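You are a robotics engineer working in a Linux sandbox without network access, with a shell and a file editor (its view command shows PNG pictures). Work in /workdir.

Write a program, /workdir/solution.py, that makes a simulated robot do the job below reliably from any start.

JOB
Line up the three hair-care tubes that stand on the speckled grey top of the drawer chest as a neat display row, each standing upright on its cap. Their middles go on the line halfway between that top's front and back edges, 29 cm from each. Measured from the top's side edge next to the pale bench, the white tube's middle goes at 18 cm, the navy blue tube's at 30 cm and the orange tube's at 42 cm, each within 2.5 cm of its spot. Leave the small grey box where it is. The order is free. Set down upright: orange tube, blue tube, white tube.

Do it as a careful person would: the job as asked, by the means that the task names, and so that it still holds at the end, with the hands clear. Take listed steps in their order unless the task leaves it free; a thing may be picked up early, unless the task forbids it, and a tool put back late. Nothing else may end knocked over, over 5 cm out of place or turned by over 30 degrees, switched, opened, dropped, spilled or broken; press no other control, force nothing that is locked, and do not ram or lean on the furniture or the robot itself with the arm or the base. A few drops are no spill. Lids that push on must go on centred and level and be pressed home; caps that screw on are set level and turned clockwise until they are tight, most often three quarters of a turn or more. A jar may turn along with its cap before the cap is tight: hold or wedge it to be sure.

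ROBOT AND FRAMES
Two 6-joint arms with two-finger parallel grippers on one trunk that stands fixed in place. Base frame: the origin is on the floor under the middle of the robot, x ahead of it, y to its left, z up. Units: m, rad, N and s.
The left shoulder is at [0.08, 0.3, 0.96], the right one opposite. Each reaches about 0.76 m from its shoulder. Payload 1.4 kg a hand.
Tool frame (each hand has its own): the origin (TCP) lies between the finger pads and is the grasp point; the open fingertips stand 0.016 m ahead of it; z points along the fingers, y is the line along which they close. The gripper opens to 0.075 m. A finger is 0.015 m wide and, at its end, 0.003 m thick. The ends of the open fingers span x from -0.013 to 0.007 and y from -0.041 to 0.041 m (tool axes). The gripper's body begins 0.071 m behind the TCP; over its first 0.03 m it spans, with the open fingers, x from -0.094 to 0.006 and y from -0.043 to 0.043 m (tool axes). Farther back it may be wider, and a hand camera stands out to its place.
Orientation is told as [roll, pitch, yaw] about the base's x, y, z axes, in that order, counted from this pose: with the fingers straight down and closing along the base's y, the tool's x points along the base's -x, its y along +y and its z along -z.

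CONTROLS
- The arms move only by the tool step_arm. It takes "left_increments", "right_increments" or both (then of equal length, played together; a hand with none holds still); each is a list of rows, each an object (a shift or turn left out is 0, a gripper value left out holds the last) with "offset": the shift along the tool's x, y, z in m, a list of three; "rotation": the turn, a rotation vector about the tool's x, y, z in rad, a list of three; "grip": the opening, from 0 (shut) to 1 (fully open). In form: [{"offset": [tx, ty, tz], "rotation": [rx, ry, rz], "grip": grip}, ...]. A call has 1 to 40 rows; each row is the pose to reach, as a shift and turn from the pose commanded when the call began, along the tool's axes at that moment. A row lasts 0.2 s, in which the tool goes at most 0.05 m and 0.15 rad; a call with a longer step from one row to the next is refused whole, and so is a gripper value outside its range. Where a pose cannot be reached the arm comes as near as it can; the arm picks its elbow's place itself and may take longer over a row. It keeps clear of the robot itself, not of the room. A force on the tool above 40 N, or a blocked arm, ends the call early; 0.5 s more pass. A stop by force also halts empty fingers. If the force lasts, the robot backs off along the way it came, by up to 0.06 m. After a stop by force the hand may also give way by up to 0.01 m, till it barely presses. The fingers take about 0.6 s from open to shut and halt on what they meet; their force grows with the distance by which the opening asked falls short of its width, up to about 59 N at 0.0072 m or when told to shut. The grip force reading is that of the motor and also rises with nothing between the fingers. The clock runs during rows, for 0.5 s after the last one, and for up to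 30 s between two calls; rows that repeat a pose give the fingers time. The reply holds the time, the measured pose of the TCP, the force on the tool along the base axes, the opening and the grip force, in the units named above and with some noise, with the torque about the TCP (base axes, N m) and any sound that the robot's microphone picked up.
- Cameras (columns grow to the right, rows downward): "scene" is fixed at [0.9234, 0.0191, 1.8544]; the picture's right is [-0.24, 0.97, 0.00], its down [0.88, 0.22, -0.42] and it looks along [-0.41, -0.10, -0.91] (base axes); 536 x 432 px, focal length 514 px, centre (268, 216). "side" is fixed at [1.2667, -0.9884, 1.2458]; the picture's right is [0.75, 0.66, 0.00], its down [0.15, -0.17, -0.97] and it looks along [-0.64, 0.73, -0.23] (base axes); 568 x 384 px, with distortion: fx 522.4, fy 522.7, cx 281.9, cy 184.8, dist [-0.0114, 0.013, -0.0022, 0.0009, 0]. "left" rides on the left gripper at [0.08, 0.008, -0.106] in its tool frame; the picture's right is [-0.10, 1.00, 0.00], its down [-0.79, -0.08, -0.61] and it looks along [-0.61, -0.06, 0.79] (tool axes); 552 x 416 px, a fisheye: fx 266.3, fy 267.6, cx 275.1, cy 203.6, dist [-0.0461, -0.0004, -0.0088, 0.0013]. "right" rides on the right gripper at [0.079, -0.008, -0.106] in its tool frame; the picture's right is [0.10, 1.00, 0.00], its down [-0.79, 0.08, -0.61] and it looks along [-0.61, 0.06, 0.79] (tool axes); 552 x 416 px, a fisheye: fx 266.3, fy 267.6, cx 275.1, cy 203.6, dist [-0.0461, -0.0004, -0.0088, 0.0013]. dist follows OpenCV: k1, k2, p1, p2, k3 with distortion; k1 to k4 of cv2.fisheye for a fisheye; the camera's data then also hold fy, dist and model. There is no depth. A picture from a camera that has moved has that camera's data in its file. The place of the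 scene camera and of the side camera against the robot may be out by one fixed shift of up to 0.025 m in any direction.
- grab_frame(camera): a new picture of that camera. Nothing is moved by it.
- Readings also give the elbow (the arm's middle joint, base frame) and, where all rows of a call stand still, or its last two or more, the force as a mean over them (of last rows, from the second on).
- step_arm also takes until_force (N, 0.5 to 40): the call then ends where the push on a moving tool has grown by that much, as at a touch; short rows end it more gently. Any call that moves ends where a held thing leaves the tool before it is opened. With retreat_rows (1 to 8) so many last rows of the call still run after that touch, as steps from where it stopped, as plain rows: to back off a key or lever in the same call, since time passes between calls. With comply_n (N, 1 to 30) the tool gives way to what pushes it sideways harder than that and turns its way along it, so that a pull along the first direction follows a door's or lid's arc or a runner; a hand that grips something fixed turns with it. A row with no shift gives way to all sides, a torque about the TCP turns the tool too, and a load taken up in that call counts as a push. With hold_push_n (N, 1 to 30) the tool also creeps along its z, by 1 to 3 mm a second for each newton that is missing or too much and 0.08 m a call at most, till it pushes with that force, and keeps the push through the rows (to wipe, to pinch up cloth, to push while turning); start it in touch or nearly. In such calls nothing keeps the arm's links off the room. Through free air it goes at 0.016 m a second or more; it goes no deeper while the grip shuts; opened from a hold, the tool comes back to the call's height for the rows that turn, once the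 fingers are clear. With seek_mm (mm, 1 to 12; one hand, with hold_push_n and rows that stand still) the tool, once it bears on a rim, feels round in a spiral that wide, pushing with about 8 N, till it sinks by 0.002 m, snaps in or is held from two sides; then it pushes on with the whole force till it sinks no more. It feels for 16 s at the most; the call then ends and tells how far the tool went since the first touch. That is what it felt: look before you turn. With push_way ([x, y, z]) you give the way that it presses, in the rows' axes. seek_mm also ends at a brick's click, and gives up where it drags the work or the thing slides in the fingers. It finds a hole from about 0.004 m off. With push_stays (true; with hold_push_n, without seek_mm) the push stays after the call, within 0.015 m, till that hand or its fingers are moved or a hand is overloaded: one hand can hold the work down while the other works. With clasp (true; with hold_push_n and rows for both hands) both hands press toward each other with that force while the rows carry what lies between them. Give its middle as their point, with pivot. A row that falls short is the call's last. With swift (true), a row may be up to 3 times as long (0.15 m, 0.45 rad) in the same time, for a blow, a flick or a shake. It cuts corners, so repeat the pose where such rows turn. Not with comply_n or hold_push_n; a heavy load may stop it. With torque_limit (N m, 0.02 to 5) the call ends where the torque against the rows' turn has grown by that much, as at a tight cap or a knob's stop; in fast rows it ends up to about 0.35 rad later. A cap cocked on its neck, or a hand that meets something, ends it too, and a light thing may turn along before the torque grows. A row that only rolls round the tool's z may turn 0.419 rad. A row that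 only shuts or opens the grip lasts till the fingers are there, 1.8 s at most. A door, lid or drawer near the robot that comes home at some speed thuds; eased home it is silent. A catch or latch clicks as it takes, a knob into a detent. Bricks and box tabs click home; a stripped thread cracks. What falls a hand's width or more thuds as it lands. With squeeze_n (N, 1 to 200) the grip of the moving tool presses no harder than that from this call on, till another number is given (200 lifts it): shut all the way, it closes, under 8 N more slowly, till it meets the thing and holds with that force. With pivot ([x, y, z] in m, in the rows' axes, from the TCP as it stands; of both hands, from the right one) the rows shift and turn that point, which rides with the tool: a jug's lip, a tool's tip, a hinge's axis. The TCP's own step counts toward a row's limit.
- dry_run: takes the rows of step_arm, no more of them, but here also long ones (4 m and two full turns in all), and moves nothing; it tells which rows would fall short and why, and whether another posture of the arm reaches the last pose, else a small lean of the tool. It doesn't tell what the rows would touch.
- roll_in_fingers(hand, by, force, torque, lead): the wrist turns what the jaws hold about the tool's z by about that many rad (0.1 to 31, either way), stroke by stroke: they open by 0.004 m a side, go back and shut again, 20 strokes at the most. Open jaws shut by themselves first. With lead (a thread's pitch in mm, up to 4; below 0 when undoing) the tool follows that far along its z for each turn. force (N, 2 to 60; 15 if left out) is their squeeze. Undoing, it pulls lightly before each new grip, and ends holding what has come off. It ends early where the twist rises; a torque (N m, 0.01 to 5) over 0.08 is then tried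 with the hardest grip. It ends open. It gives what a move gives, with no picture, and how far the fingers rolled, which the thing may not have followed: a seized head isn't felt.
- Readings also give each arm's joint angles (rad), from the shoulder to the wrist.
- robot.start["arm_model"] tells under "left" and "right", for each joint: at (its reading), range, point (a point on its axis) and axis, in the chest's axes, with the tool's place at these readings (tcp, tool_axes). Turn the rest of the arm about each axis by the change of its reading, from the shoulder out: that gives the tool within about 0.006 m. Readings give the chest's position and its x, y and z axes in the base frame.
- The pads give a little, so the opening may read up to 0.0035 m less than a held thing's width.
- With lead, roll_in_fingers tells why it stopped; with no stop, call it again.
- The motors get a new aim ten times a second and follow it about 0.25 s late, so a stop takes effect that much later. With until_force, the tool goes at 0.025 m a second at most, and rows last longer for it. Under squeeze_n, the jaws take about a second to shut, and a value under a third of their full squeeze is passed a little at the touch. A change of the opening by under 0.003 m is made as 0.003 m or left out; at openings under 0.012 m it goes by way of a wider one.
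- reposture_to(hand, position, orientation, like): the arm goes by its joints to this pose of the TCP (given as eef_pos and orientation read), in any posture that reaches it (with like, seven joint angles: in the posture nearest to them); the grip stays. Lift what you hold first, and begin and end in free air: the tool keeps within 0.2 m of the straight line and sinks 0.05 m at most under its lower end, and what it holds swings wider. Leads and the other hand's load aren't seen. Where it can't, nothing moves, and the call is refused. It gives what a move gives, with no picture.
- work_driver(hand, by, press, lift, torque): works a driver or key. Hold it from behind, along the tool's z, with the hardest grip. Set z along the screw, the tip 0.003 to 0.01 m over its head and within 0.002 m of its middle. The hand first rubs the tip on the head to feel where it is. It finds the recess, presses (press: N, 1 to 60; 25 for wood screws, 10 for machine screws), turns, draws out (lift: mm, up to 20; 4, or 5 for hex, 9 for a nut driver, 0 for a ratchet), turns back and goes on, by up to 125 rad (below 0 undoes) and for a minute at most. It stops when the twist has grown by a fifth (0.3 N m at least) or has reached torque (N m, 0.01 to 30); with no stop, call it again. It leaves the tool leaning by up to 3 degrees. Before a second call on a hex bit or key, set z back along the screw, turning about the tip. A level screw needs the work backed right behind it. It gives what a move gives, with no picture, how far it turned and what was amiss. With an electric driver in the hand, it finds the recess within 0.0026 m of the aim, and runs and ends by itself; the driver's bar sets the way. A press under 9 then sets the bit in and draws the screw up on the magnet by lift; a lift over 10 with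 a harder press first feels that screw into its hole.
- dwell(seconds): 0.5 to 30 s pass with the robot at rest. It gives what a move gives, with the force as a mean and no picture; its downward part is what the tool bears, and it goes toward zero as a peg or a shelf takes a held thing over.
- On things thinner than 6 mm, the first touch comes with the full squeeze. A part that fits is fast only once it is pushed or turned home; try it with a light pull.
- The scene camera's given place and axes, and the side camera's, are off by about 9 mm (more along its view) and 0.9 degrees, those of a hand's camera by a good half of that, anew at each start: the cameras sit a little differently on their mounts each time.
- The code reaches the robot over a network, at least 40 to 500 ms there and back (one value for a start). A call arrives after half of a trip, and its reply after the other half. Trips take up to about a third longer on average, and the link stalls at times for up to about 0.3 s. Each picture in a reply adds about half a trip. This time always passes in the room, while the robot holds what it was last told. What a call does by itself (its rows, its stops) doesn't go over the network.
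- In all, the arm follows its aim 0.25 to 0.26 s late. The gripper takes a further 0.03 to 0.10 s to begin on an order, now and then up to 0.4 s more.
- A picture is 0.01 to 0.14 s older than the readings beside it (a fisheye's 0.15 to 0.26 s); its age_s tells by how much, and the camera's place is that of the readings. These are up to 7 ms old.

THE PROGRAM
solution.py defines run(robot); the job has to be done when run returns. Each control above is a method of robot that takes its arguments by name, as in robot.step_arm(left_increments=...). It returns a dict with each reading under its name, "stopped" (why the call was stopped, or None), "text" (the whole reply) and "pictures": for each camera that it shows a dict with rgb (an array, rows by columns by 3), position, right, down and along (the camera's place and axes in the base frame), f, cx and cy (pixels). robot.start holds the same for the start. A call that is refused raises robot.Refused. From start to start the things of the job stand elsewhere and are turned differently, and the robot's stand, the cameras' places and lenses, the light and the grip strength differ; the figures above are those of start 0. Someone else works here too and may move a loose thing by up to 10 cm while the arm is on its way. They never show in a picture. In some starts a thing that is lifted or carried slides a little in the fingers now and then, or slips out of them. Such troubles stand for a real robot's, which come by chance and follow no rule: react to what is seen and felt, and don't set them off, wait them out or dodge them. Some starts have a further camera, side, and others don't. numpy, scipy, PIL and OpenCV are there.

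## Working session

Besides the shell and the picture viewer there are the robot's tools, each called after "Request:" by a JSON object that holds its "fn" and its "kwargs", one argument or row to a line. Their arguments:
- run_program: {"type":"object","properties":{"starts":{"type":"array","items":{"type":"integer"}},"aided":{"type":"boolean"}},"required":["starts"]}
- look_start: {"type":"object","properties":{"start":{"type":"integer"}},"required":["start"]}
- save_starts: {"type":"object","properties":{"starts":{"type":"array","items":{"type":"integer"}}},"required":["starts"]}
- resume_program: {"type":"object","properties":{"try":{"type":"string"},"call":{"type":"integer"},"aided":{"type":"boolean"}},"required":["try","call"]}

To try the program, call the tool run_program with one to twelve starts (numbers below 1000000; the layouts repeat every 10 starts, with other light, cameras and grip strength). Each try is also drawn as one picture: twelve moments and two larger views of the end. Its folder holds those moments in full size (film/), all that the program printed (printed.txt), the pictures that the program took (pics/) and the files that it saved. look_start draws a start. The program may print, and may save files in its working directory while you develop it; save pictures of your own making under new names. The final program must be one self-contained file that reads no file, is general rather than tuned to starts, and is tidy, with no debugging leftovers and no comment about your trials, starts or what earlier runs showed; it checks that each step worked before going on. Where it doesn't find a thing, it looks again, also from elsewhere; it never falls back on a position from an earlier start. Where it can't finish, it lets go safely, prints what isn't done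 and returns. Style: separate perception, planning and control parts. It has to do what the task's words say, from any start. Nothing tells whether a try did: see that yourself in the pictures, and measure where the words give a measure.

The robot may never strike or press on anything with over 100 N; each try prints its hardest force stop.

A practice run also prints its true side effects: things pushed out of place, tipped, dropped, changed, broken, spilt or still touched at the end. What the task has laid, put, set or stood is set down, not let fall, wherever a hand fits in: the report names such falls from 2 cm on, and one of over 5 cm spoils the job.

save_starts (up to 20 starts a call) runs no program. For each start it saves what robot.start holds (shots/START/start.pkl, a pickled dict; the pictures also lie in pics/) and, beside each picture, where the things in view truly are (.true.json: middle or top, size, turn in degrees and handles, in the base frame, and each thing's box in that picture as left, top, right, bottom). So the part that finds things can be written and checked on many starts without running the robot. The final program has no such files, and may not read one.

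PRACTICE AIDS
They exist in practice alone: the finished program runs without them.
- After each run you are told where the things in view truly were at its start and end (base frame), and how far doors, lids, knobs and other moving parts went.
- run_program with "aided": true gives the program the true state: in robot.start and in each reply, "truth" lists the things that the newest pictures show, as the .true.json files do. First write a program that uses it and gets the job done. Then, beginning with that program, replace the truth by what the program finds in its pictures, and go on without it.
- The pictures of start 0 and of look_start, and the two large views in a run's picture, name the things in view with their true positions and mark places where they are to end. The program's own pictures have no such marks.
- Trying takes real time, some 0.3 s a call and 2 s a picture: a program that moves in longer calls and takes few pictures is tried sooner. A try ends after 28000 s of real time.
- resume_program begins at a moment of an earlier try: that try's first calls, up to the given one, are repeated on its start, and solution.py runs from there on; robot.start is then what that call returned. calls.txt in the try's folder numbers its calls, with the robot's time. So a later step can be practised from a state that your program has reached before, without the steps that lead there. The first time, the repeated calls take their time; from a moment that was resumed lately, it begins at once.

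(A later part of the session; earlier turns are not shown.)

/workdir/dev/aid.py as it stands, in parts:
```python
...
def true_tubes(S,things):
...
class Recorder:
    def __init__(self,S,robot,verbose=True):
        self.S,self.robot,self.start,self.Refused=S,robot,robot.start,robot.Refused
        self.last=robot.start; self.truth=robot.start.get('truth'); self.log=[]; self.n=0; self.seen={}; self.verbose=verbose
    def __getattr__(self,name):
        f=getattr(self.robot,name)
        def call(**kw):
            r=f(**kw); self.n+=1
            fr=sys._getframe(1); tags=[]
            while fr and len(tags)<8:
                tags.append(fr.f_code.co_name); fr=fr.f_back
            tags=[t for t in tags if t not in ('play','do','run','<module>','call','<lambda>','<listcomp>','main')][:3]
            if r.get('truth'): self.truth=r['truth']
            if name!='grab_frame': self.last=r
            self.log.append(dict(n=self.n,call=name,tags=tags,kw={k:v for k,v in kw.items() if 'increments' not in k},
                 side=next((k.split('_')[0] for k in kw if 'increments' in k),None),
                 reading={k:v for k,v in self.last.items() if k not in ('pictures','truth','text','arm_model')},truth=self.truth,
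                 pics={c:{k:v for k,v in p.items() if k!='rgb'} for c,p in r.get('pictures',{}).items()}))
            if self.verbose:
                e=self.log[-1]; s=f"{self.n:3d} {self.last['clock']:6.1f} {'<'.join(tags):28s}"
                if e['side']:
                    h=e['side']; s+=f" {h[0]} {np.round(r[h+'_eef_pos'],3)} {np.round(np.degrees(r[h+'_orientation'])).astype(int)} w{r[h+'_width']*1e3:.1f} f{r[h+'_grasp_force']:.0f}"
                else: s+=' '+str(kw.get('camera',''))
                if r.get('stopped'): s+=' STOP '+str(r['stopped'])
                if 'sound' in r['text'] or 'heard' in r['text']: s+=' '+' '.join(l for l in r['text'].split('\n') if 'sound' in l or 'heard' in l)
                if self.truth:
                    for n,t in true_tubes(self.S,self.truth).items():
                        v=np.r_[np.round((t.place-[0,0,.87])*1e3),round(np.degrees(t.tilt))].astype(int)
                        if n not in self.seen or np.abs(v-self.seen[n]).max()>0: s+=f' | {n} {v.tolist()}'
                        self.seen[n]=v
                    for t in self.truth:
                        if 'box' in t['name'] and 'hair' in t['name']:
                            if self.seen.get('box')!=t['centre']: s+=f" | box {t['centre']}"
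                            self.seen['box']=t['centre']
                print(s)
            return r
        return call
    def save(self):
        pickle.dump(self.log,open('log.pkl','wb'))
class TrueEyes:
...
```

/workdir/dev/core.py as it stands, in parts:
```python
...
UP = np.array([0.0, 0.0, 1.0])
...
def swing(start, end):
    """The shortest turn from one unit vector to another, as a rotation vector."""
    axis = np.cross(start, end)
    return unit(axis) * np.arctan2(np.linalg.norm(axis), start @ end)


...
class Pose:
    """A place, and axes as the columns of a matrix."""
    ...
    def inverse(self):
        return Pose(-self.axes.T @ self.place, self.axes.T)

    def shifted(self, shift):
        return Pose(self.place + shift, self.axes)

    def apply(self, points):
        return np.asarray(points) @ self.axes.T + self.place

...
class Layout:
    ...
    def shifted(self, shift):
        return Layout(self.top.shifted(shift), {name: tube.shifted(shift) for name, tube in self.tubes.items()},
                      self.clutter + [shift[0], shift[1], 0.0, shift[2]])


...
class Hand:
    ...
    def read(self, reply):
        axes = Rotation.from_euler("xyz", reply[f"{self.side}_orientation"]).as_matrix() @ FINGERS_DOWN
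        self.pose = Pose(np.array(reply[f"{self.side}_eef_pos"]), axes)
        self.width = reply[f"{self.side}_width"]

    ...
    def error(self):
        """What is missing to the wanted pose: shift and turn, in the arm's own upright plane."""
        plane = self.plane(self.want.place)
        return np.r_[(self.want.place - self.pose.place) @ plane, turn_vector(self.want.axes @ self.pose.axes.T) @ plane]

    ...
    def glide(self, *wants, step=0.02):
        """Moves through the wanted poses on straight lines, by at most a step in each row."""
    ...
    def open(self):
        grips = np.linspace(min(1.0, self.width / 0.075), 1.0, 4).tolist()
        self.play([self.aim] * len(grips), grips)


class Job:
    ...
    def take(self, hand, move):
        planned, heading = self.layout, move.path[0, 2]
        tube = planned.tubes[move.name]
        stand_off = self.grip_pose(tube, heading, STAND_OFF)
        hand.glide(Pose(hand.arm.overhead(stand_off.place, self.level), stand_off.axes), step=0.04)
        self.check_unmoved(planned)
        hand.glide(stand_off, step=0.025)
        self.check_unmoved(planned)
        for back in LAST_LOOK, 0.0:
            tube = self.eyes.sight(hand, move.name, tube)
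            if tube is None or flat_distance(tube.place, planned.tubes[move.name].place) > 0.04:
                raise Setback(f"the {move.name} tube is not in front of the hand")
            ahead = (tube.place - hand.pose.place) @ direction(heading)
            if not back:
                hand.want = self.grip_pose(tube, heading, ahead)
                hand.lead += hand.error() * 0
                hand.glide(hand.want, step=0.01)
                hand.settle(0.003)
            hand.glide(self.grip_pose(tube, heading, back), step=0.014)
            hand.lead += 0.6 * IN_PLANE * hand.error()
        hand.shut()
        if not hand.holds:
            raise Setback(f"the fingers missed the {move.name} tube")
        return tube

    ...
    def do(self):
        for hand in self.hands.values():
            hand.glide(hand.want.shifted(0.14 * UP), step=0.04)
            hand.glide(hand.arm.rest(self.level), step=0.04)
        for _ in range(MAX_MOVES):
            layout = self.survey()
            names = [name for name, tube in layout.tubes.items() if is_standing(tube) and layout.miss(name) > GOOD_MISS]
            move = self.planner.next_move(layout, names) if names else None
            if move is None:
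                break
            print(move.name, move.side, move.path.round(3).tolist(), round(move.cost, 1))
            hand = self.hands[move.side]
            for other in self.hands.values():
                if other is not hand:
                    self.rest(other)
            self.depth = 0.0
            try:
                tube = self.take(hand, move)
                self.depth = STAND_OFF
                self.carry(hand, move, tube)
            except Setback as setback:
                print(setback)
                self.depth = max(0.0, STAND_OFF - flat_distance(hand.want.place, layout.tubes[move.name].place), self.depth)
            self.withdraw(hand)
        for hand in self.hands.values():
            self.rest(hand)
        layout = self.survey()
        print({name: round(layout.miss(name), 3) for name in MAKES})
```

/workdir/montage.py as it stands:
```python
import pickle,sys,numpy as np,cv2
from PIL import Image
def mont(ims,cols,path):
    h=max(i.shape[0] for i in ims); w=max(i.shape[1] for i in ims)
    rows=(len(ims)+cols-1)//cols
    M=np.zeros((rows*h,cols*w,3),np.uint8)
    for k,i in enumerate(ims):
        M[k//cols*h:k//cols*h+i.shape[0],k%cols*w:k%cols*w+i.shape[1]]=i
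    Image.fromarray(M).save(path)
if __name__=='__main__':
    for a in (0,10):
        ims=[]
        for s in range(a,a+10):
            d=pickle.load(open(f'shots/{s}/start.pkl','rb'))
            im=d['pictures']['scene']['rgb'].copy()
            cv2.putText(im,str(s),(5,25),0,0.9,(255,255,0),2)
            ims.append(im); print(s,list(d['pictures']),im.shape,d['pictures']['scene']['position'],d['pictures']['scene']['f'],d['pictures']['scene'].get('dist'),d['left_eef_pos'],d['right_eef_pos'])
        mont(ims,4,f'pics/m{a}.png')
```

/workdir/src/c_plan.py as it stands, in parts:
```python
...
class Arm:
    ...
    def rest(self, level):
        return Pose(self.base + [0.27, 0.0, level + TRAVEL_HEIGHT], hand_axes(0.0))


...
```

```bash
cd /workdir && grep -h -v '^ *[0-9]' runs/00[67]_*/printed.txt | cut -c1-140; sed -n 1,72p runs/007_start8/printed.txt | cut -c1-150 | grep -v 'scene$\|left$\|right$'
```

```text
orange left [[0.5, -0.018, -0.14], [0.595, -0.07, -0.605], [0.62, -0.1, -0.559]] 8.0
navy left [[0.52, 0.112, -0.419], [0.57, 0.066, -0.43], [0.62, 0.02, -0.419]] 3.4
white left [[0.51, -0.158, -0.698], [0.495, 0.03, -0.555], [0.62, 0.14, -0.419]] 4.2
{'orange': 0.004, 'navy': 0.001, 'white': 0.004}
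orange right [[0.5, -0.094, 0.14], [0.595, -0.12, -0.234], [0.62, -0.15, -0.419]] 5.3
navy left [[0.52, 0.036, -0.559], [0.57, 0.003, -0.527], [0.62, -0.03, -0.559]] 3.4
white left [[0.51, -0.234, -0.838], [0.495, -0.02, -0.634], [0.62, 0.09, -0.559]] 4.4
{'orange': 0.003, 'navy': 0.002, 'white': 0.004}
orange right [[0.55, 0.134, 0.419], [0.445, 0.08, 0.22], [0.495, -0.12, 0.279]] 4.4
white left [[0.56, -0.006, -0.419], [0.615, 0.067, -0.397], [0.67, 0.14, 0.14]] 3.9
orange right [[0.493, -0.12, 0.419], [0.582, -0.11, 0.349], [0.67, -0.1, 0.279]] 3.6
navy left [[0.57, 0.264, -0.14], [0.545, 0.08, -0.147], [0.67, 0.02, -0.14]] 4.4
{'orange': 0.004, 'navy': 0.001, 'white': 0.004}
orange right [[0.431, -0.03, 0.279], [0.645, 0.03, 0.793], [0.62, -0.15, 0.977]] 9.7
navy left [[0.451, 0.1, -0.279], [0.536, 0.035, -0.229], [0.62, -0.03, -0.14]] 3.9
white left [[0.441, -0.17, -0.838], [0.545, 0.03, -0.787], [0.62, 0.09, -0.559]] 4.1
{'orange': 0.006, 'navy': 0.007, 'white': 0.011}
orange left [[0.5, -0.038, -0.14], [0.595, -0.07, -0.326], [0.62, -0.1, -0.419]] 4.7
navy left [[0.52, 0.092, -0.419], [0.57, 0.056, -0.446], [0.62, 0.02, -0.559]] 3.5
white left [[0.51, -0.178, -0.698], [0.495, 0.03, -0.556], [0.62, 0.14, -0.419]] 4.3
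{'orange': 0.004, 'navy': 0.003, 'white': 0.003}
orange left [[0.432, 0.02, -0.14], [0.545, -0.02, -0.304], [0.62, -0.1, -0.559]] 5.7
navy left [[0.452, 0.15, -0.279], [0.536, 0.085, -0.145], [0.62, 0.02, -0.14]] 3.8
white left [[0.442, -0.12, -0.698], [0.545, 0.08, -0.426], [0.62, 0.14, -0.419]] 4.1
{'orange': 0.005, 'navy': 0.005, 'white': 0.002}
orange right [[0.455, -0.03, 0.279], [0.645, 0.03, 0.793], [0.67, -0.15, 0.838]] 10.8
navy right [[0.475, 0.1, 0.559], [0.572, 0.035, 0.3], [0.67, -0.03, 0.14]] 8.1
white left [[0.465, -0.17, -0.698], [0.595, 0.03, -0.468], [0.67, 0.09, -0.419]] 4.3
{'orange': 0.006, 'navy': 0.004, 'white': 0.012}
orange left [[0.5, 0.13, -0.14], [0.395, 0.03, -0.399], [0.445, -0.17, -0.698]] 4.3
white left [[0.51, -0.01, -0.419], [0.565, 0.065, -0.156], [0.62, 0.14, 0.14]] 3.9
navy left [[0.52, 0.26, 0.0], [0.495, 0.08, 0.09], [0.62, 0.02, 0.0]] 4.3
orange right [[0.45, -0.167, 0.279], [0.535, -0.134, 0.337], [0.62, -0.1, 0.279]] 3.7
{'orange': 0.005, 'navy': 0.004, 'white': 0.003}
orange right [[0.5, -0.087, 0.14], [0.56, -0.094, 0.113], [0.62, -0.1, 0.0]] 3.8
navy left [[0.52, 0.043, -0.559], [0.57, 0.032, -0.484], [0.62, 0.02, -0.559]] 3.4
white left [[0.51, -0.227, -0.838], [0.495, 0.03, -0.834], [0.62, 0.14, -0.419]] 4.4
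{'orange': 0.004, 'navy': 0.004, 'white': 0.004}
orange left [[0.55, 0.012, -0.14], [0.645, -0.02, -0.221], [0.67, -0.05, -0.419]] 5.3
navy left [[0.57, 0.142, -0.279], [0.62, 0.106, -0.333], [0.67, 0.07, -0.279]] 3.4
white left [[0.56, -0.128, -0.559], [0.545, 0.13, -0.337], [0.67, 0.19, -0.279]] 4.3
{'orange': 0.004, 'navy': 0.003, 'white': 0.004}
  1    1.4 glide<_run_code<_run_module_as_main l [0.394 0.297 1.005] [0 1 0] w75.1 f0 | orange [500, -87, 0, 0] | navy [520, 43, 0, 0] | white [510, -
  2    3.9 glide<_run_code<_run_module_as_main l [0.328 0.299 1.153] [  0 -70   0] w75.1 f0
  3    5.3 glide<_run_code<_run_module_as_main r [ 0.307 -0.299  1.025] [ 0 -1  1] w75.1 f0
  4    8.0 glide<_run_code<_run_module_as_main r [ 0.329 -0.3    1.176] [ -1 -70   1] w75.1 f0
orange right [[0.5, -0.087, 0.14], [0.56, -0.094, 0.113], [0.62, -0.1, 0.0]] 3.8
  6   11.3 glide<take<_run_code         r [ 0.389 -0.106  1.17 ] [  0 -69   8] w75.1 f0
  8   14.0 glide<take<_run_code         r [ 0.39  -0.101  0.964] [  1 -70   7] w75.1 f0 | box [0.79, -0.037, 0.934]
 11   16.2 glide<take<_run_code         r [ 0.454 -0.094  0.958] [  0 -70   8] w75.1 f0
 13   17.3 glide<take<_run_code         r [ 0.454 -0.094  0.959] [  0 -70   8] w75.1 f0
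 14   18.8 glide<take<_run_code         r [ 0.501 -0.087  0.963] [  1 -71   7] w75.1 f0
 15   20.6 shut<take<_run_code          r [ 0.501 -0.086  0.962] [  1 -70   7] w53.7 f22 | orange [500, -87, 0, 1]
 17   22.3 glide<carry<_run_code        r [ 0.502 -0.086  0.972] [ -2 -69  10] w53.7 f22 | orange [499, -88, 8, 1]
 18   23.1 glide<settle<carry           r [ 0.502 -0.084  0.98 ] [  0 -70   8] w53.7 f22 | orange [501, -86, 16, 1]
 21   25.1 glide<carry<_run_code        r [ 0.56  -0.092  0.987] [  2 -71   4] w53.7 f22 | orange [560, -91, 23, 2]
 22   26.5 glide<carry<_run_code        r [ 0.621 -0.097  0.98 ] [  1 -70   0] w53.7 f22 | orange [620, -96, 17, 2]
 23   26.5 sight<carry<_run_code        right | orange [620, -97, 17, 1]
 25   28.2 glide<carry<_run_code        r [ 0.622 -0.097  0.965] [  1 -71   0] w53.7 f22 | orange [622, -97, 2, 2]
 26   29.8 glide<carry<_run_code        r [ 0.622 -0.097  0.962] [  2 -70  -1] w53.7 f22 | orange [622, -97, 0, 2]
 28   31.7 open<carry<_run_code         r [ 0.622 -0.097  0.963] [  3 -70  -2] w74.5 f0 | orange [622, -97, 0, 0]
 29   33.8 glide<withdraw<_run_code     r [ 0.515 -0.099  0.953] [  0 -69   0] w74.5 f0
 30   36.0 glide<rise<withdraw          r [ 0.51  -0.102  1.177] [  2 -71  -2] w74.5 f0
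navy left [[0.52, 0.043, -0.559], [0.57, 0.032, -0.484], [0.62, 0.02, -0.559]] 3.4
 32   39.0 glide<rest<_run_code         r [ 0.332 -0.301  1.176] [  0 -71  -1] w74.5 f0
 33   41.0 glide<take<_run_code         l [0.424 0.104 1.15 ] [  0 -70 -32] w75.1 f0
 35   43.7 glide<take<_run_code         l [0.427 0.102 0.94 ] [  0 -70 -31] w75.1 f0
 38   45.8 glide<take<_run_code         l [0.483 0.066 0.938] [  0 -71 -32] w75.1 f0
 40   47.1 glide<take<_run_code         l [0.482 0.067 0.942] [  0 -69 -32] w75.1 f0
 41   48.1 glide<settle<take            l [0.483 0.067 0.956] [  0 -70 -32] w75.1 f0
 42   49.0 glide<settle<take            l [0.483 0.066 0.958] [  0 -70 -32] w75.1 f0
 43   50.5 glide<take<_run_code         l [0.519 0.042 0.97 ] [  0 -71 -32] w75.1 f0
 44   52.1 shut<take<_run_code          l [0.521 0.043 0.97 ] [  1 -71 -33] w59.5 f20 | navy [520, 43, 0, 2]
 46   53.8 glide<carry<_run_code        l [0.519 0.043 0.976] [  1 -69 -32] w59.5 f21 | navy [515, 45, 4, 3]
 47   54.6 glide<settle<carry           l [0.52  0.042 0.982] [  0 -70 -32] w59.5 f21 | navy [517, 42, 10, 2]
 48   54.6 sight<carry<_run_code        left | navy [518, 42, 10, 2]
 49   54.6 survey<survey<carry          scene | navy [518, 42, 11, 2]
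 50   56.5 glide<carry<_run_code        l [0.568 0.029 0.994] [  1 -72 -29] w59.5 f21 | navy [566, 25, 23, 2]
 51   58.0 glide<carry<_run_code        l [0.62  0.018 0.988] [  1 -71 -32] w59.5 f21 | navy [617, 14, 17, 3]
 53   58.0 survey<survey<carry          scene | navy [617, 14, 17, 2]
 54   59.3 glide<settle<carry           l [0.621 0.02  0.987] [  1 -71 -32] w59.5 f20 | navy [618, 16, 15, 2]
 55   60.6 glide<carry<_run_code        l [0.621 0.019 0.973] [  1 -71 -32] w59.5 f20 | navy [619, 15, 1, 2]
 56   62.0 glide<carry<_run_code        l [0.621 0.02  0.971] [  0 -71 -32] w59.5 f21 | navy [618, 16, 0, 2]
 58   64.5 open<carry<_run_code         l [0.621 0.021 0.972] [  1 -71 -33] w74.5 f0 | navy [618, 16, 0, 0]
 59   66.6 glide<withdraw<_run_code     l [0.53  0.076 0.963] [  0 -70 -32] w74.5 f0
 60   68.7 glide<rise<withdraw          l [0.527 0.077 1.151] [  0 -71 -32] w74.5 f0
white left [[0.51, -0.227, -0.838], [0.495, 0.03, -0.834], [0.62, 0.14, -0.419]] 4.4
 62   71.0 glide<take<_run_code         l [ 0.416 -0.117  1.154] [  1 -70 -49] w74.5 f0
 64   73.7 glide<take<_run_code         l [ 0.436 -0.145  0.942] [  1 -70 -49] w74.5 f0
 67   75.8 glide<take<_run_code         l [ 0.479 -0.198  0.941] [  1 -71 -49] w74.5 f0
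 69   77.2 glide<take<_run_code         l [ 0.479 -0.196  0.942] [  1 -69 -49] w74.5 f0
```

```bash
cd /workdir && cat > dev/events.py <<'E'
import sys,pickle,glob,numpy as np
sys.path.insert(0,'/workdir/dev')
import core as S, aid
from scipy.spatial.transform import Rotation
def hp(r,h): return S.Pose(np.array(r[h+'_eef_pos']),Rotation.from_euler('xyz',r[h+'_orientation']).as_matrix()@S.FINGERS_DOWN)
if __name__=='__main__':
  for d in sorted(sum((glob.glob(a) for a in sys.argv[1:]),[])):
    L=pickle.load(open(d+'/log.pkl','rb')); prev=None; out=[]; held=None
    for e in L:
        T=aid.true_tubes(S,e['truth']); r=e['reading']
        for t in e['truth']:
            if 'hair balm box' in t['name']: T['box']=S.Pose(np.array(t['centre']),np.eye(3))
        for n,t in T.items():
            near=[h for h in('left','right') if np.linalg.norm(hp(r,h).place-t.apply([0,0,.09]))<.03]
            if near and r[near[0]+'_width']<.07:
                loc=hp(r,near[0]).inverse()@t
                if held and held[0]==n:
                    ds=(loc.place-held[1].place)@loc.axes[:,2]; da=np.degrees(np.linalg.norm(S.swing(loc.axes[:,2],held[1].axes[:,2]))); dw=r[near[0]+'_width']-held[2]
                    if abs(ds)>.003 or da>3 or abs(dw)>.0004: out.append(f"{e['n']} {n} slide {ds*1e3:.0f}mm {da:.0f}deg dw {dw*1e3:.1f}")
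                held=(n,loc,r[near[0]+'_width'])
            elif prev and n in prev and not near:
                if held and held[0]==n: held=None
                dd=np.linalg.norm(t.place-prev[n].place)
                if dd>.003: out.append(f"{e['n']} {e['tags'][:2]} {n} moved {dd*1e3:.0f} tilt {np.degrees(t.tilt):.0f}")
            elif near and held and held[0]==n: held=None
        if r.get('stopped') and e['call']!='grab_frame': out.append(f"{e['n']} STOP {r['stopped']}")
        prev={**(prev or {}),**T}
    print(d,out)
E
python3 dev/events.py 'runs/00[67]_*'
```

```text
runs/006_start0 []
runs/007_start1 []
runs/007_start2 ['26 orange slide 0mm 1deg dw -0.7']
runs/007_start3 ['22 orange slide -1mm 1deg dw -1.1']
runs/007_start4 []
runs/007_start5 []
runs/007_start6 []
runs/007_start7 []
runs/007_start8 ['80 white slide -2mm 0deg dw -1.0']
runs/007_start9 []
```

```bash
cd /workdir && python3 - <<'E'
p='dev/aid.py'; s=open(p).read()
s=s.replace("                print(s)\n","                self.text.append(s)\n")
s=s.replace("self.verbose=verbose\n","self.verbose=verbose; self.text=[]\n        S.print=lambda *a: self.say(*a)\n    def say(self,*a):\n        t=' '.join(map(str,a)); self.text.append('## '+t)\n        if '[[' not in t: print(t)\n")
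s=s.replace("pickle.dump(self.log,open('log.pkl','wb'))","pickle.dump(self.log,open('log.pkl','wb')); open('trace.txt','w').write('\\n'.join(self.text)+'\\n')")
s=s.replace("'<listcomp>','main')","'<listcomp>','main','_run_code','_run_module_as_main')")
open(p,'w').write(s)
p='src/d_control.py'; s=open(p).read()
s=s.replace("""            hand.glide(hand.want.shifted(0.14 * UP), step=0.04)
            hand.glide(hand.arm.rest(self.level), step=0.04)
""","""            hand.glide(hand.want.shifted(0.16 * UP), step=0.04)
            hand.glide(hand.arm.rest(self.level), step=0.04)
            if np.linalg.norm(hand.error()[:3]) > 0.01:
                hand.aim = hand.want = hand.pose
                self.rest(hand)
""")
s=s.replace("                hand.lead += hand.error() * 0\n","")
open(p,'w').write(s)
E
cat src/a_head.py src/c_plan.py src/d_control.py > dev/core.py
```

```text
(no output)
```

Request:
{"fn": "run_program", "kwargs": {
  "starts": [10,11,12,13,14,15,16,17,18,19],
  "aided": true
}}

```text
start 10: the program ran to its end; ended at 92 s after 92 calls; force stops 0; side effects: none; picture: runs/008_start10/film.png
truly, at the start (base frame, m): orange conditioner tube middle [0.5, -0.018, 0.969], turned 110.0 degrees; supply chest worktop top [0.62, 0.02, 0.87], turned 90.0 degrees; navy hair mask tube middle [0.52, 0.112, 0.974], turned 60.0 degrees; white scalp cream tube middle [0.51, -0.158, 0.959], turned 130.0 degrees; scalp cream flip lid middle [0.51, -0.158, 0.873], turned to -0.0 degrees (shut 0.0, open 150.0); hair mask flip lid middle [0.52, 0.112, 0.873], turned to -0.0 degrees (shut 0.0, open 150.0); conditioner flip lid middle [0.5, -0.018, 0.873], turned to -0.0 degrees (shut 0.0, open 150.0)
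truly, at the end (base frame, m): orange conditioner tube middle [0.624, -0.097, 0.969], turned 89.0 degrees; supply chest worktop top [0.62, 0.02, 0.87], turned 90.0 degrees; navy hair mask tube middle [0.624, 0.021, 0.974], turned 53.0 degrees; white scalp cream tube middle [0.62, 0.137, 0.959], turned 149.0 degrees
truly, parts that move: scalp cream flip lid turns from 0 (shut) to 150 (open) degrees: -0 at the start, -0 to -0 on the way, -0 at the end; hair mask flip lid turns from 0 (shut) to 150 (open) degrees: -0 at the start, -0 to -0 on the way, -0 at the end; conditioner flip lid turns from 0 (shut) to 150 (open) degrees: -0 at the start, -0 to -0 on the way, -0 at the end; top supply chest drawer slides from 0 (shut) to 445 (open) mm: 0 at the start, 0 to 0 on the way, 0 at the end; second supply chest drawer slides from 0 (shut) to 445 (open) mm: 0 at the start, 0 to 0 on the way, 0 at the end
{'orange': 0.005, 'navy': 0.004, 'white': 0.003}

start 11: the program ran to its end; ended at 135 s after 96 calls; force stops 0; side effects: none; picture: runs/008_start11/film.png
truly, at the start (base frame, m): orange conditioner tube middle [0.5, -0.094, 0.969], turned 110.0 degrees; supply chest worktop top [0.62, -0.03, 0.87], turned 90.0 degrees; navy hair mask tube middle [0.52, 0.036, 0.974], turned 60.0 degrees; white scalp cream tube middle [0.51, -0.234, 0.959], turned 130.0 degrees; scalp cream flip lid middle [0.51, -0.234, 0.873], turned to -0.0 degrees (shut 0.0, open 150.0); conditioner flip lid middle [0.5, -0.094, 0.873], turned to -0.0 degrees (shut 0.0, open 150.0); hair mask flip lid middle [0.52, 0.036, 0.873], turned to -0.0 degrees (shut 0.0, open 150.0)
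truly, at the end (base frame, m): orange conditioner tube middle [0.619, -0.147, 0.969], turned 79.0 degrees; supply chest worktop top [0.62, -0.03, 0.87], turned 90.0 degrees; navy hair mask tube middle [0.621, -0.031, 0.974], turned 60.0 degrees; white scalp cream tube middle [0.615, 0.085, 0.959], turned 146.0 degrees; conditioner flip lid middle [0.62, -0.147, 0.873], turned to -0.0 degrees (shut 0.0, open 150.0)
truly, parts that move: scalp cream flip lid turns from 0 (shut) to 150 (open) degrees: -0 at the start, -0 to -0 on the way, -0 at the end; conditioner flip lid turns from 0 (shut) to 150 (open) degrees: -0 at the start, -0 to -0 on the way, -0 at the end; hair mask flip lid turns from 0 (shut) to 150 (open) degrees: -0 at the start, -0 to -0 on the way, -0 at the end; top supply chest drawer slides from 0 (shut) to 445 (open) mm: 0 at the start, 0 to 0 on the way, 0 at the end; second supply chest drawer slides from 0 (shut) to 445 (open) mm: 0 at the start, 0 to 0 on the way, 0 at the end
{'orange': 0.003, 'navy': 0.001, 'white': 0.007}

start 12: the program ran to its end; ended at 171 s after 131 calls; force stops 0; side effects: none; picture: runs/008_start12/film.png
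truly, at the start (base frame, m): orange conditioner tube middle [0.55, 0.134, 0.969], turned 110.0 degrees; supply chest worktop top [0.67, 0.02, 0.87], turned 90.0 degrees; navy hair mask tube middle [0.57, 0.264, 0.974], turned 60.0 degrees; white scalp cream tube middle [0.56, -0.006, 0.959], turned 130.0 degrees; hair mask flip lid middle [0.57, 0.264, 0.873], turned to -0.0 degrees (shut 0.0, open 150.0); conditioner flip lid middle [0.55, 0.134, 0.873], turned to -0.0 degrees (shut 0.0, open 150.0); scalp cream flip lid middle [0.56, -0.006, 0.873], turned to -0.0 degrees (shut 0.0, open 150.0)
truly, at the end (base frame, m): orange conditioner tube middle [0.67, -0.096, 0.969], turned 94.0 degrees; supply chest worktop top [0.67, 0.02, 0.87], turned 90.0 degrees; navy hair mask tube middle [0.669, 0.017, 0.974], turned 57.0 degrees; white scalp cream tube middle [0.675, 0.141, 0.959], turned 173.0 degrees
truly, parts that move: hair mask flip lid turns from 0 (shut) to 150 (open) degrees: -0 at the start, -0 to -0 on the way, -0 at the end; conditioner flip lid turns from 0 (shut) to 150 (open) degrees: -0 at the start, -0 to -0 on the way, -0 at the end; scalp cream flip lid turns from 0 (shut) to 150 (open) degrees: -0 at the start, -0 to -0 on the way, -0 at the end; top supply chest drawer slides from 0 (shut) to 445 (open) mm: 0 at the start, 0 to 0 on the way, 0 at the end; second supply chest drawer slides from 0 (shut) to 445 (open) mm: 0 at the start, 0 to 0 on the way, 0 at the end
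{'orange': 0.004, 'navy': 0.003, 'white': 0.005}

start 13: the program ran to its end; ended at 120 s after 101 calls; force stops 0; side effects: none; picture: runs/008_start13/film.png
truly, at the start (base frame, m): orange conditioner tube middle [0.431, -0.03, 0.969], turned 110.0 degrees; supply chest worktop top [0.62, -0.03, 0.87], turned 90.0 degrees; navy hair mask tube middle [0.451, 0.1, 0.974], turned 60.0 degrees; white scalp cream tube middle [0.441, -0.17, 0.959], turned 130.0 degrees; scalp cream flip lid middle [0.441, -0.17, 0.873], turned to -0.0 degrees (shut 0.0, open 150.0); hair mask flip lid middle [0.451, 0.1, 0.873], turned to -0.0 degrees (shut 0.0, open 150.0); conditioner flip lid middle [0.431, -0.03, 0.873], turned to -0.0 degrees (shut 0.0, open 150.0)
truly, at the end (base frame, m): orange conditioner tube middle [0.621, -0.143, 0.969], turned 150.0 degrees; supply chest worktop top [0.62, -0.03, 0.87], turned 90.0 degrees; navy hair mask tube middle [0.625, -0.025, 0.974], turned 60.0 degrees; white scalp cream tube middle [0.628, 0.086, 0.959], turned 142.0 degrees
truly, parts that move: scalp cream flip lid turns from 0 (shut) to 150 (open) degrees: -0 at the start, -0 to -0 on the way, -0 at the end; hair mask flip lid turns from 0 (shut) to 150 (open) degrees: -0 at the start, -0 to -0 on the way, -0 at the end; conditioner flip lid turns from 0 (shut) to 150 (open) degrees: -0 at the start, -0 to -0 on the way, -0 at the end; top supply chest drawer slides from 0 (shut) to 445 (open) mm: 0 at the start, 0 to 0 on the way, 0 at the end; second supply chest drawer slides from 0 (shut) to 445 (open) mm: 0 at the start, 0 to 0 on the way, 0 at the end
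{'orange': 0.007, 'navy': 0.007, 'white': 0.009}

start 14: the program ran to its end; ended at 132 s after 94 calls; force stops 0; side effects: none; picture: runs/008_start14/film.png
truly, at the start (base frame, m): orange conditioner tube middle [0.5, -0.038, 0.969], turned 110.0 degrees; supply chest worktop top [0.62, 0.02, 0.87], turned 90.0 degrees; navy hair mask tube middle [0.52, 0.092, 0.974], turned 60.0 degrees; white scalp cream tube middle [0.51, -0.178, 0.959], turned 130.0 degrees; scalp cream flip lid middle [0.51, -0.178, 0.873], turned to -0.0 degrees (shut 0.0, open 150.0); hair mask flip lid middle [0.52, 0.092, 0.873], turned to -0.0 degrees (shut 0.0, open 150.0); conditioner flip lid middle [0.5, -0.038, 0.873], turned to -0.0 degrees (shut 0.0, open 150.0)
truly, at the end (base frame, m): orange conditioner tube middle [0.618, -0.094, 0.969], turned 99.0 degrees; supply chest worktop top [0.62, 0.02, 0.87], turned 90.0 degrees; navy hair mask tube middle [0.623, 0.025, 0.974], turned 53.0 degrees; white scalp cream tube middle [0.62, 0.14, 0.959], turned 126.0 degrees; scalp cream flip lid middle [0.621, 0.14, 0.873], turned to -0.0 degrees (shut 0.0, open 150.0)
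truly, parts that move: scalp cream flip lid turns from 0 (shut) to 150 (open) degrees: -0 at the start, -0 to -0 on the way, -0 at the end; hair mask flip lid turns from 0 (shut) to 150 (open) degrees: -0 at the start, -0 to -0 on the way, -0 at the end; conditioner flip lid turns from 0 (shut) to 150 (open) degrees: -0 at the start, -0 to -0 on the way, -0 at the end; top supply chest drawer slides from 0 (shut) to 445 (open) mm: 0 at the start, 0 to 0 on the way, 0 at the end; second supply chest drawer slides from 0 (shut) to 445 (open) mm: 0 at the start, 0 to 0 on the way, 0 at the end
{'orange': 0.006, 'navy': 0.006, 'white': 0.0}

start 15: the program ran to its end; ended at 128 s after 94 calls; force stops 0; side effects: none; picture: runs/008_start15/film.png
truly, at the start (base frame, m): orange conditioner tube middle [0.432, 0.02, 0.969], turned 110.0 degrees; supply chest worktop top [0.62, 0.02, 0.87], turned 90.0 degrees; navy hair mask tube middle [0.452, 0.15, 0.974], turned 60.0 degrees; white scalp cream tube middle [0.442, -0.12, 0.959], turned 130.0 degrees; hair mask flip lid middle [0.452, 0.15, 0.873], turned to -0.0 degrees (shut 0.0, open 150.0); scalp cream flip lid middle [0.442, -0.12, 0.873], turned to -0.0 degrees (shut 0.0, open 150.0); conditioner flip lid middle [0.432, 0.02, 0.873], turned to -0.0 degrees (shut 0.0, open 150.0)
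truly, at the end (base frame, m): orange conditioner tube middle [0.62, -0.103, 0.969], turned 87.0 degrees; supply chest worktop top [0.62, 0.02, 0.87], turned 90.0 degrees; navy hair mask tube middle [0.624, 0.022, 0.974], turned 67.0 degrees; white scalp cream tube middle [0.617, 0.138, 0.959], turned 148.0 degrees
truly, parts that move: hair mask flip lid turns from 0 (shut) to 150 (open) degrees: -0 at the start, -0 to -0 on the way, -0 at the end; scalp cream flip lid turns from 0 (shut) to 150 (open) degrees: -0 at the start, -0 to -0 on the way, -0 at the end; conditioner flip lid turns from 0 (shut) to 150 (open) degrees: -0 at the start, -0 to -0 on the way, -0 at the end; top supply chest drawer slides from 0 (shut) to 445 (open) mm: 0 at the start, 0 to 0 on the way, 0 at the end; second supply chest drawer slides from 0 (shut) to 445 (open) mm: 0 at the start, 0 to 0 on the way, 0 at the end
{'orange': 0.003, 'navy': 0.004, 'white': 0.004}

start 16: the program ran to its end; ended at 115 s after 101 calls; force stops 0; side effects: none; picture: runs/008_start16/film.png
truly, at the start (base frame, m): orange conditioner tube middle [0.455, -0.03, 0.969], turned 110.0 degrees; supply chest worktop top [0.67, -0.03, 0.87], turned 90.0 degrees; navy hair mask tube middle [0.475, 0.1, 0.974], turned 60.0 degrees; white scalp cream tube middle [0.465, -0.17, 0.959], turned 130.0 degrees; scalp cream flip lid middle [0.465, -0.17, 0.873], turned to -0.0 degrees (shut 0.0, open 150.0); hair mask flip lid middle [0.475, 0.1, 0.873], turned to -0.0 degrees (shut 0.0, open 150.0); conditioner flip lid middle [0.455, -0.03, 0.873], turned to -0.0 degrees (shut 0.0, open 150.0)
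truly, at the end (base frame, m): orange conditioner tube middle [0.668, -0.145, 0.969], turned 142.0 degrees; supply chest worktop top [0.67, -0.03, 0.87], turned 90.0 degrees; navy hair mask tube middle [0.668, -0.027, 0.974], turned 37.0 degrees; white scalp cream tube middle [0.678, 0.085, 0.959], turned 140.0 degrees
truly, parts that move: scalp cream flip lid turns from 0 (shut) to 150 (open) degrees: -0 at the start, -0 to -0 on the way, -0 at the end; hair mask flip lid turns from 0 (shut) to 150 (open) degrees: -0 at the start, -0 to -0 on the way, -0 at the end; conditioner flip lid turns from 0 (shut) to 150 (open) degrees: -0 at the start, -0 to -0 on the way, -0 at the end; top supply chest drawer slides from 0 (shut) to 445 (open) mm: 0 at the start, 0 to 0 on the way, 0 at the end
{'orange': 0.005, 'navy': 0.004, 'white': 0.009}

start 17: the program ran to its end; ended at 173 s after 125 calls; force stops 0; side effects: none; picture: runs/008_start17/film.png
truly, at the start (base frame, m): orange conditioner tube middle [0.5, 0.13, 0.969], turned 110.0 degrees; supply chest worktop top [0.62, 0.02, 0.87], turned 90.0 degrees; navy hair mask tube middle [0.52, 0.26, 0.974], turned 60.0 degrees; white scalp cream tube middle [0.51, -0.01, 0.959], turned 130.0 degrees; hair mask flip lid middle [0.52, 0.26, 0.873], turned to -0.0 degrees (shut 0.0, open 150.0); conditioner flip lid middle [0.5, 0.13, 0.873], turned to -0.0 degrees (shut 0.0, open 150.0); scalp cream flip lid middle [0.51, -0.01, 0.873], turned to -0.0 degrees (shut 0.0, open 150.0)
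truly, at the end (base frame, m): orange conditioner tube middle [0.623, -0.102, 0.969], turned 78.0 degrees; supply chest worktop top [0.62, 0.02, 0.87], turned 90.0 degrees; navy hair mask tube middle [0.62, 0.016, 0.974], turned 57.0 degrees; white scalp cream tube middle [0.62, 0.141, 0.959], turned 170.0 degrees; scalp cream flip lid middle [0.62, 0.142, 0.873], turned to -0.0 degrees (shut 0.0, open 150.0)
truly, parts that move: hair mask flip lid turns from 0 (shut) to 150 (open) degrees: -0 at the start, -0 to -0 on the way, -0 at the end; conditioner flip lid turns from 0 (shut) to 150 (open) degrees: -0 at the start, -0 to -0 on the way, -0 at the end; scalp cream flip lid turns from 0 (shut) to 150 (open) degrees: -0 at the start, -0 to -0 on the way, -0 at the end; top supply chest drawer slides from 0 (shut) to 445 (open) mm: 0 at the start, 0 to 0 on the way, 0 at the end; second supply chest drawer slides from 0 (shut) to 445 (open) mm: 0 at the start, 0 to 0 on the way, 0 at the end
{'orange': 0.004, 'navy': 0.004, 'white': 0.001}

start 18: the program ran to its end; ended at 111 s after 96 calls; force stops 0; side effects: none; picture: runs/008_start18/film.png
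truly, at the start (base frame, m): orange conditioner tube middle [0.5, -0.087, 0.969], turned 110.0 degrees; supply chest worktop top [0.62, 0.02, 0.87], turned 90.0 degrees; navy hair mask tube middle [0.52, 0.043, 0.974], turned 60.0 degrees; white scalp cream tube middle [0.51, -0.227, 0.959], turned 130.0 degrees; scalp cream flip lid middle [0.51, -0.227, 0.873], turned to -0.0 degrees (shut 0.0, open 150.0); conditioner flip lid middle [0.5, -0.087, 0.873], turned to -0.0 degrees (shut 0.0, open 150.0); hair mask flip lid middle [0.52, 0.043, 0.873], turned to -0.0 degrees (shut 0.0, open 150.0); top supply chest drawer middle [0.686, 0.02, 0.744], slid to 0.0 (shut 0.0, open 0.445)
truly, at the end (base frame, m): orange conditioner tube middle [0.622, -0.1, 0.969], turned 102.0 degrees; supply chest worktop top [0.62, 0.02, 0.87], turned 90.0 degrees; navy hair mask tube middle [0.617, 0.017, 0.974], turned 68.0 degrees; white scalp cream tube middle [0.614, 0.138, 0.959], turned 153.0 degrees
truly, parts that move: scalp cream flip lid turns from 0 (shut) to 150 (open) degrees: -0 at the start, -0 to -0 on the way, -0 at the end; conditioner flip lid turns from 0 (shut) to 150 (open) degrees: -0 at the start, -0 to -0 on the way, -0 at the end; hair mask flip lid turns from 0 (shut) to 150 (open) degrees: -0 at the start, -0 to -0 on the way, -0 at the end; top supply chest drawer slides from 0 (shut) to 445 (open) mm: 0 at the start, 0 to 0 on the way, 0 at the end
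{'orange': 0.002, 'navy': 0.004, 'white': 0.006}

start 19: the program ran to its end; ended at 117 s after 98 calls; force stops 0; side effects: none; picture: runs/008_start19/film.png
truly, at the start (base frame, m): orange conditioner tube middle [0.55, 0.012, 0.969], turned 110.0 degrees; supply chest worktop top [0.67, 0.07, 0.87], turned 90.0 degrees; navy hair mask tube middle [0.57, 0.142, 0.974], turned 60.0 degrees; white scalp cream tube middle [0.56, -0.128, 0.959], turned 130.0 degrees; scalp cream flip lid middle [0.56, -0.128, 0.873], turned to -0.0 degrees (shut 0.0, open 150.0); hair mask flip lid middle [0.57, 0.142, 0.873], turned to -0.0 degrees (shut 0.0, open 150.0); conditioner flip lid middle [0.55, 0.012, 0.873], turned to -0.0 degrees (shut 0.0, open 150.0)
truly, at the end (base frame, m): orange conditioner tube middle [0.67, -0.054, 0.969], turned 96.0 degrees; supply chest worktop top [0.67, 0.07, 0.87], turned 90.0 degrees; navy hair mask tube middle [0.671, 0.071, 0.974], turned 60.0 degrees; white scalp cream tube middle [0.669, 0.186, 0.959], turned 149.0 degrees
truly, parts that move: scalp cream flip lid turns from 0 (shut) to 150 (open) degrees: -0 at the start, -0 to -0 on the way, -0 at the end; hair mask flip lid turns from 0 (shut) to 150 (open) degrees: -0 at the start, -0 to -0 on the way, -0 at the end; conditioner flip lid turns from 0 (shut) to 150 (open) degrees: -0 at the start, -0 to -0 on the way, -0 at the end; top supply chest drawer slides from 0 (shut) to 445 (open) mm: 0 at the start, 0 to 0 on the way, 0 at the end; second supply chest drawer slides from 0 (shut) to 445 (open) mm: 0 at the start, 0 to 0 on the way, 0 at the end
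{'orange': 0.004, 'navy': 0.001, 'white': 0.004}
```

```bash
cd /workdir && python3 dev/events.py 'runs/008_*'
```

```text
runs/008_start10 ['78 white slide -6mm 3deg dw -2.7']
runs/008_start11 []
runs/008_start12 []
runs/008_start13 []
runs/008_start14 []
runs/008_start15 ['80 white slide -3mm 1deg dw -1.7']
runs/008_start16 []
runs/008_start17 ['50 white slide -1mm 0deg dw -2.9']
runs/008_start18 []
runs/008_start19 []
```

```bash
cd /workdir && cat > dev/data.py <<'E'
import sys,pickle,glob,numpy as np,os
sys.path.insert(0,'/workdir/dev'); sys.path.insert(0,'/workdir')
import core as S, aid
from PIL import Image
from events import hp
from montage import mont
np.set_printoptions(precision=3,suppress=True,linewidth=200)
def rundir(s):
    return sorted(glob.glob(f'/workdir/runs/00[678]_start{s}'))[-1] if isinstance(s,int) else s
def shots(s,cam=None):
    d=rundir(s); L=pickle.load(open(d+'/log.pkl','rb')); out=[]; top=None; box=None
    for e in L:
        for t in e['truth'] or []:
            if 'supply chest worktop' in t['name']: top=np.array(t['top'])
            if 'hair balm box' in t['name']: box=t
    known={}
    for e in L:
        if e['truth']: known={**known,**aid.true_tubes(S,e['truth'])}
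        for c,p in e['pics'].items():
            if cam is None or c in cam:
                out.append(dict(e,cam=c,pic=p,file=f"{d}/pics/{e['n']+1:03d}_{c}.png",tubes=known,top=top,box=box,run=d))
    return out
def picture(e):
    return dict(e['pic'],rgb=np.array(Image.open(e['file']))[...,:3])
def start(s): return pickle.load(open(f'/workdir/shots/{s}/start.pkl','rb'))
E
python3 - <<'E'
import sys; sys.path.insert(0,'dev')
from data import *
ims=[]
for s,ks in ((3,(0,1,3)),(6,(12,13,15)),(14,(6,7,9)),(18,(12,13,16))):
    E=shots(s,('left','right'))
    ims+=[picture(E[k])['rgb'] for k in ks]
mont(ims,3,'pics/a.png')
E
```

```text
Traceback (most recent call last):
  File "<stdin>", line 6, in <module>
  File "/workdir/dev/data.py", line 24, in picture
    return dict(e['pic'],rgb=np.array(Image.open(e['file']))[...,:3])
                                      ~~~~~~~~~~^^^^^^^^^^^
FileNotFoundError: [Errno 2] No such file or directory: '/workdir/runs/007_start3/pics/011_right.png'
```

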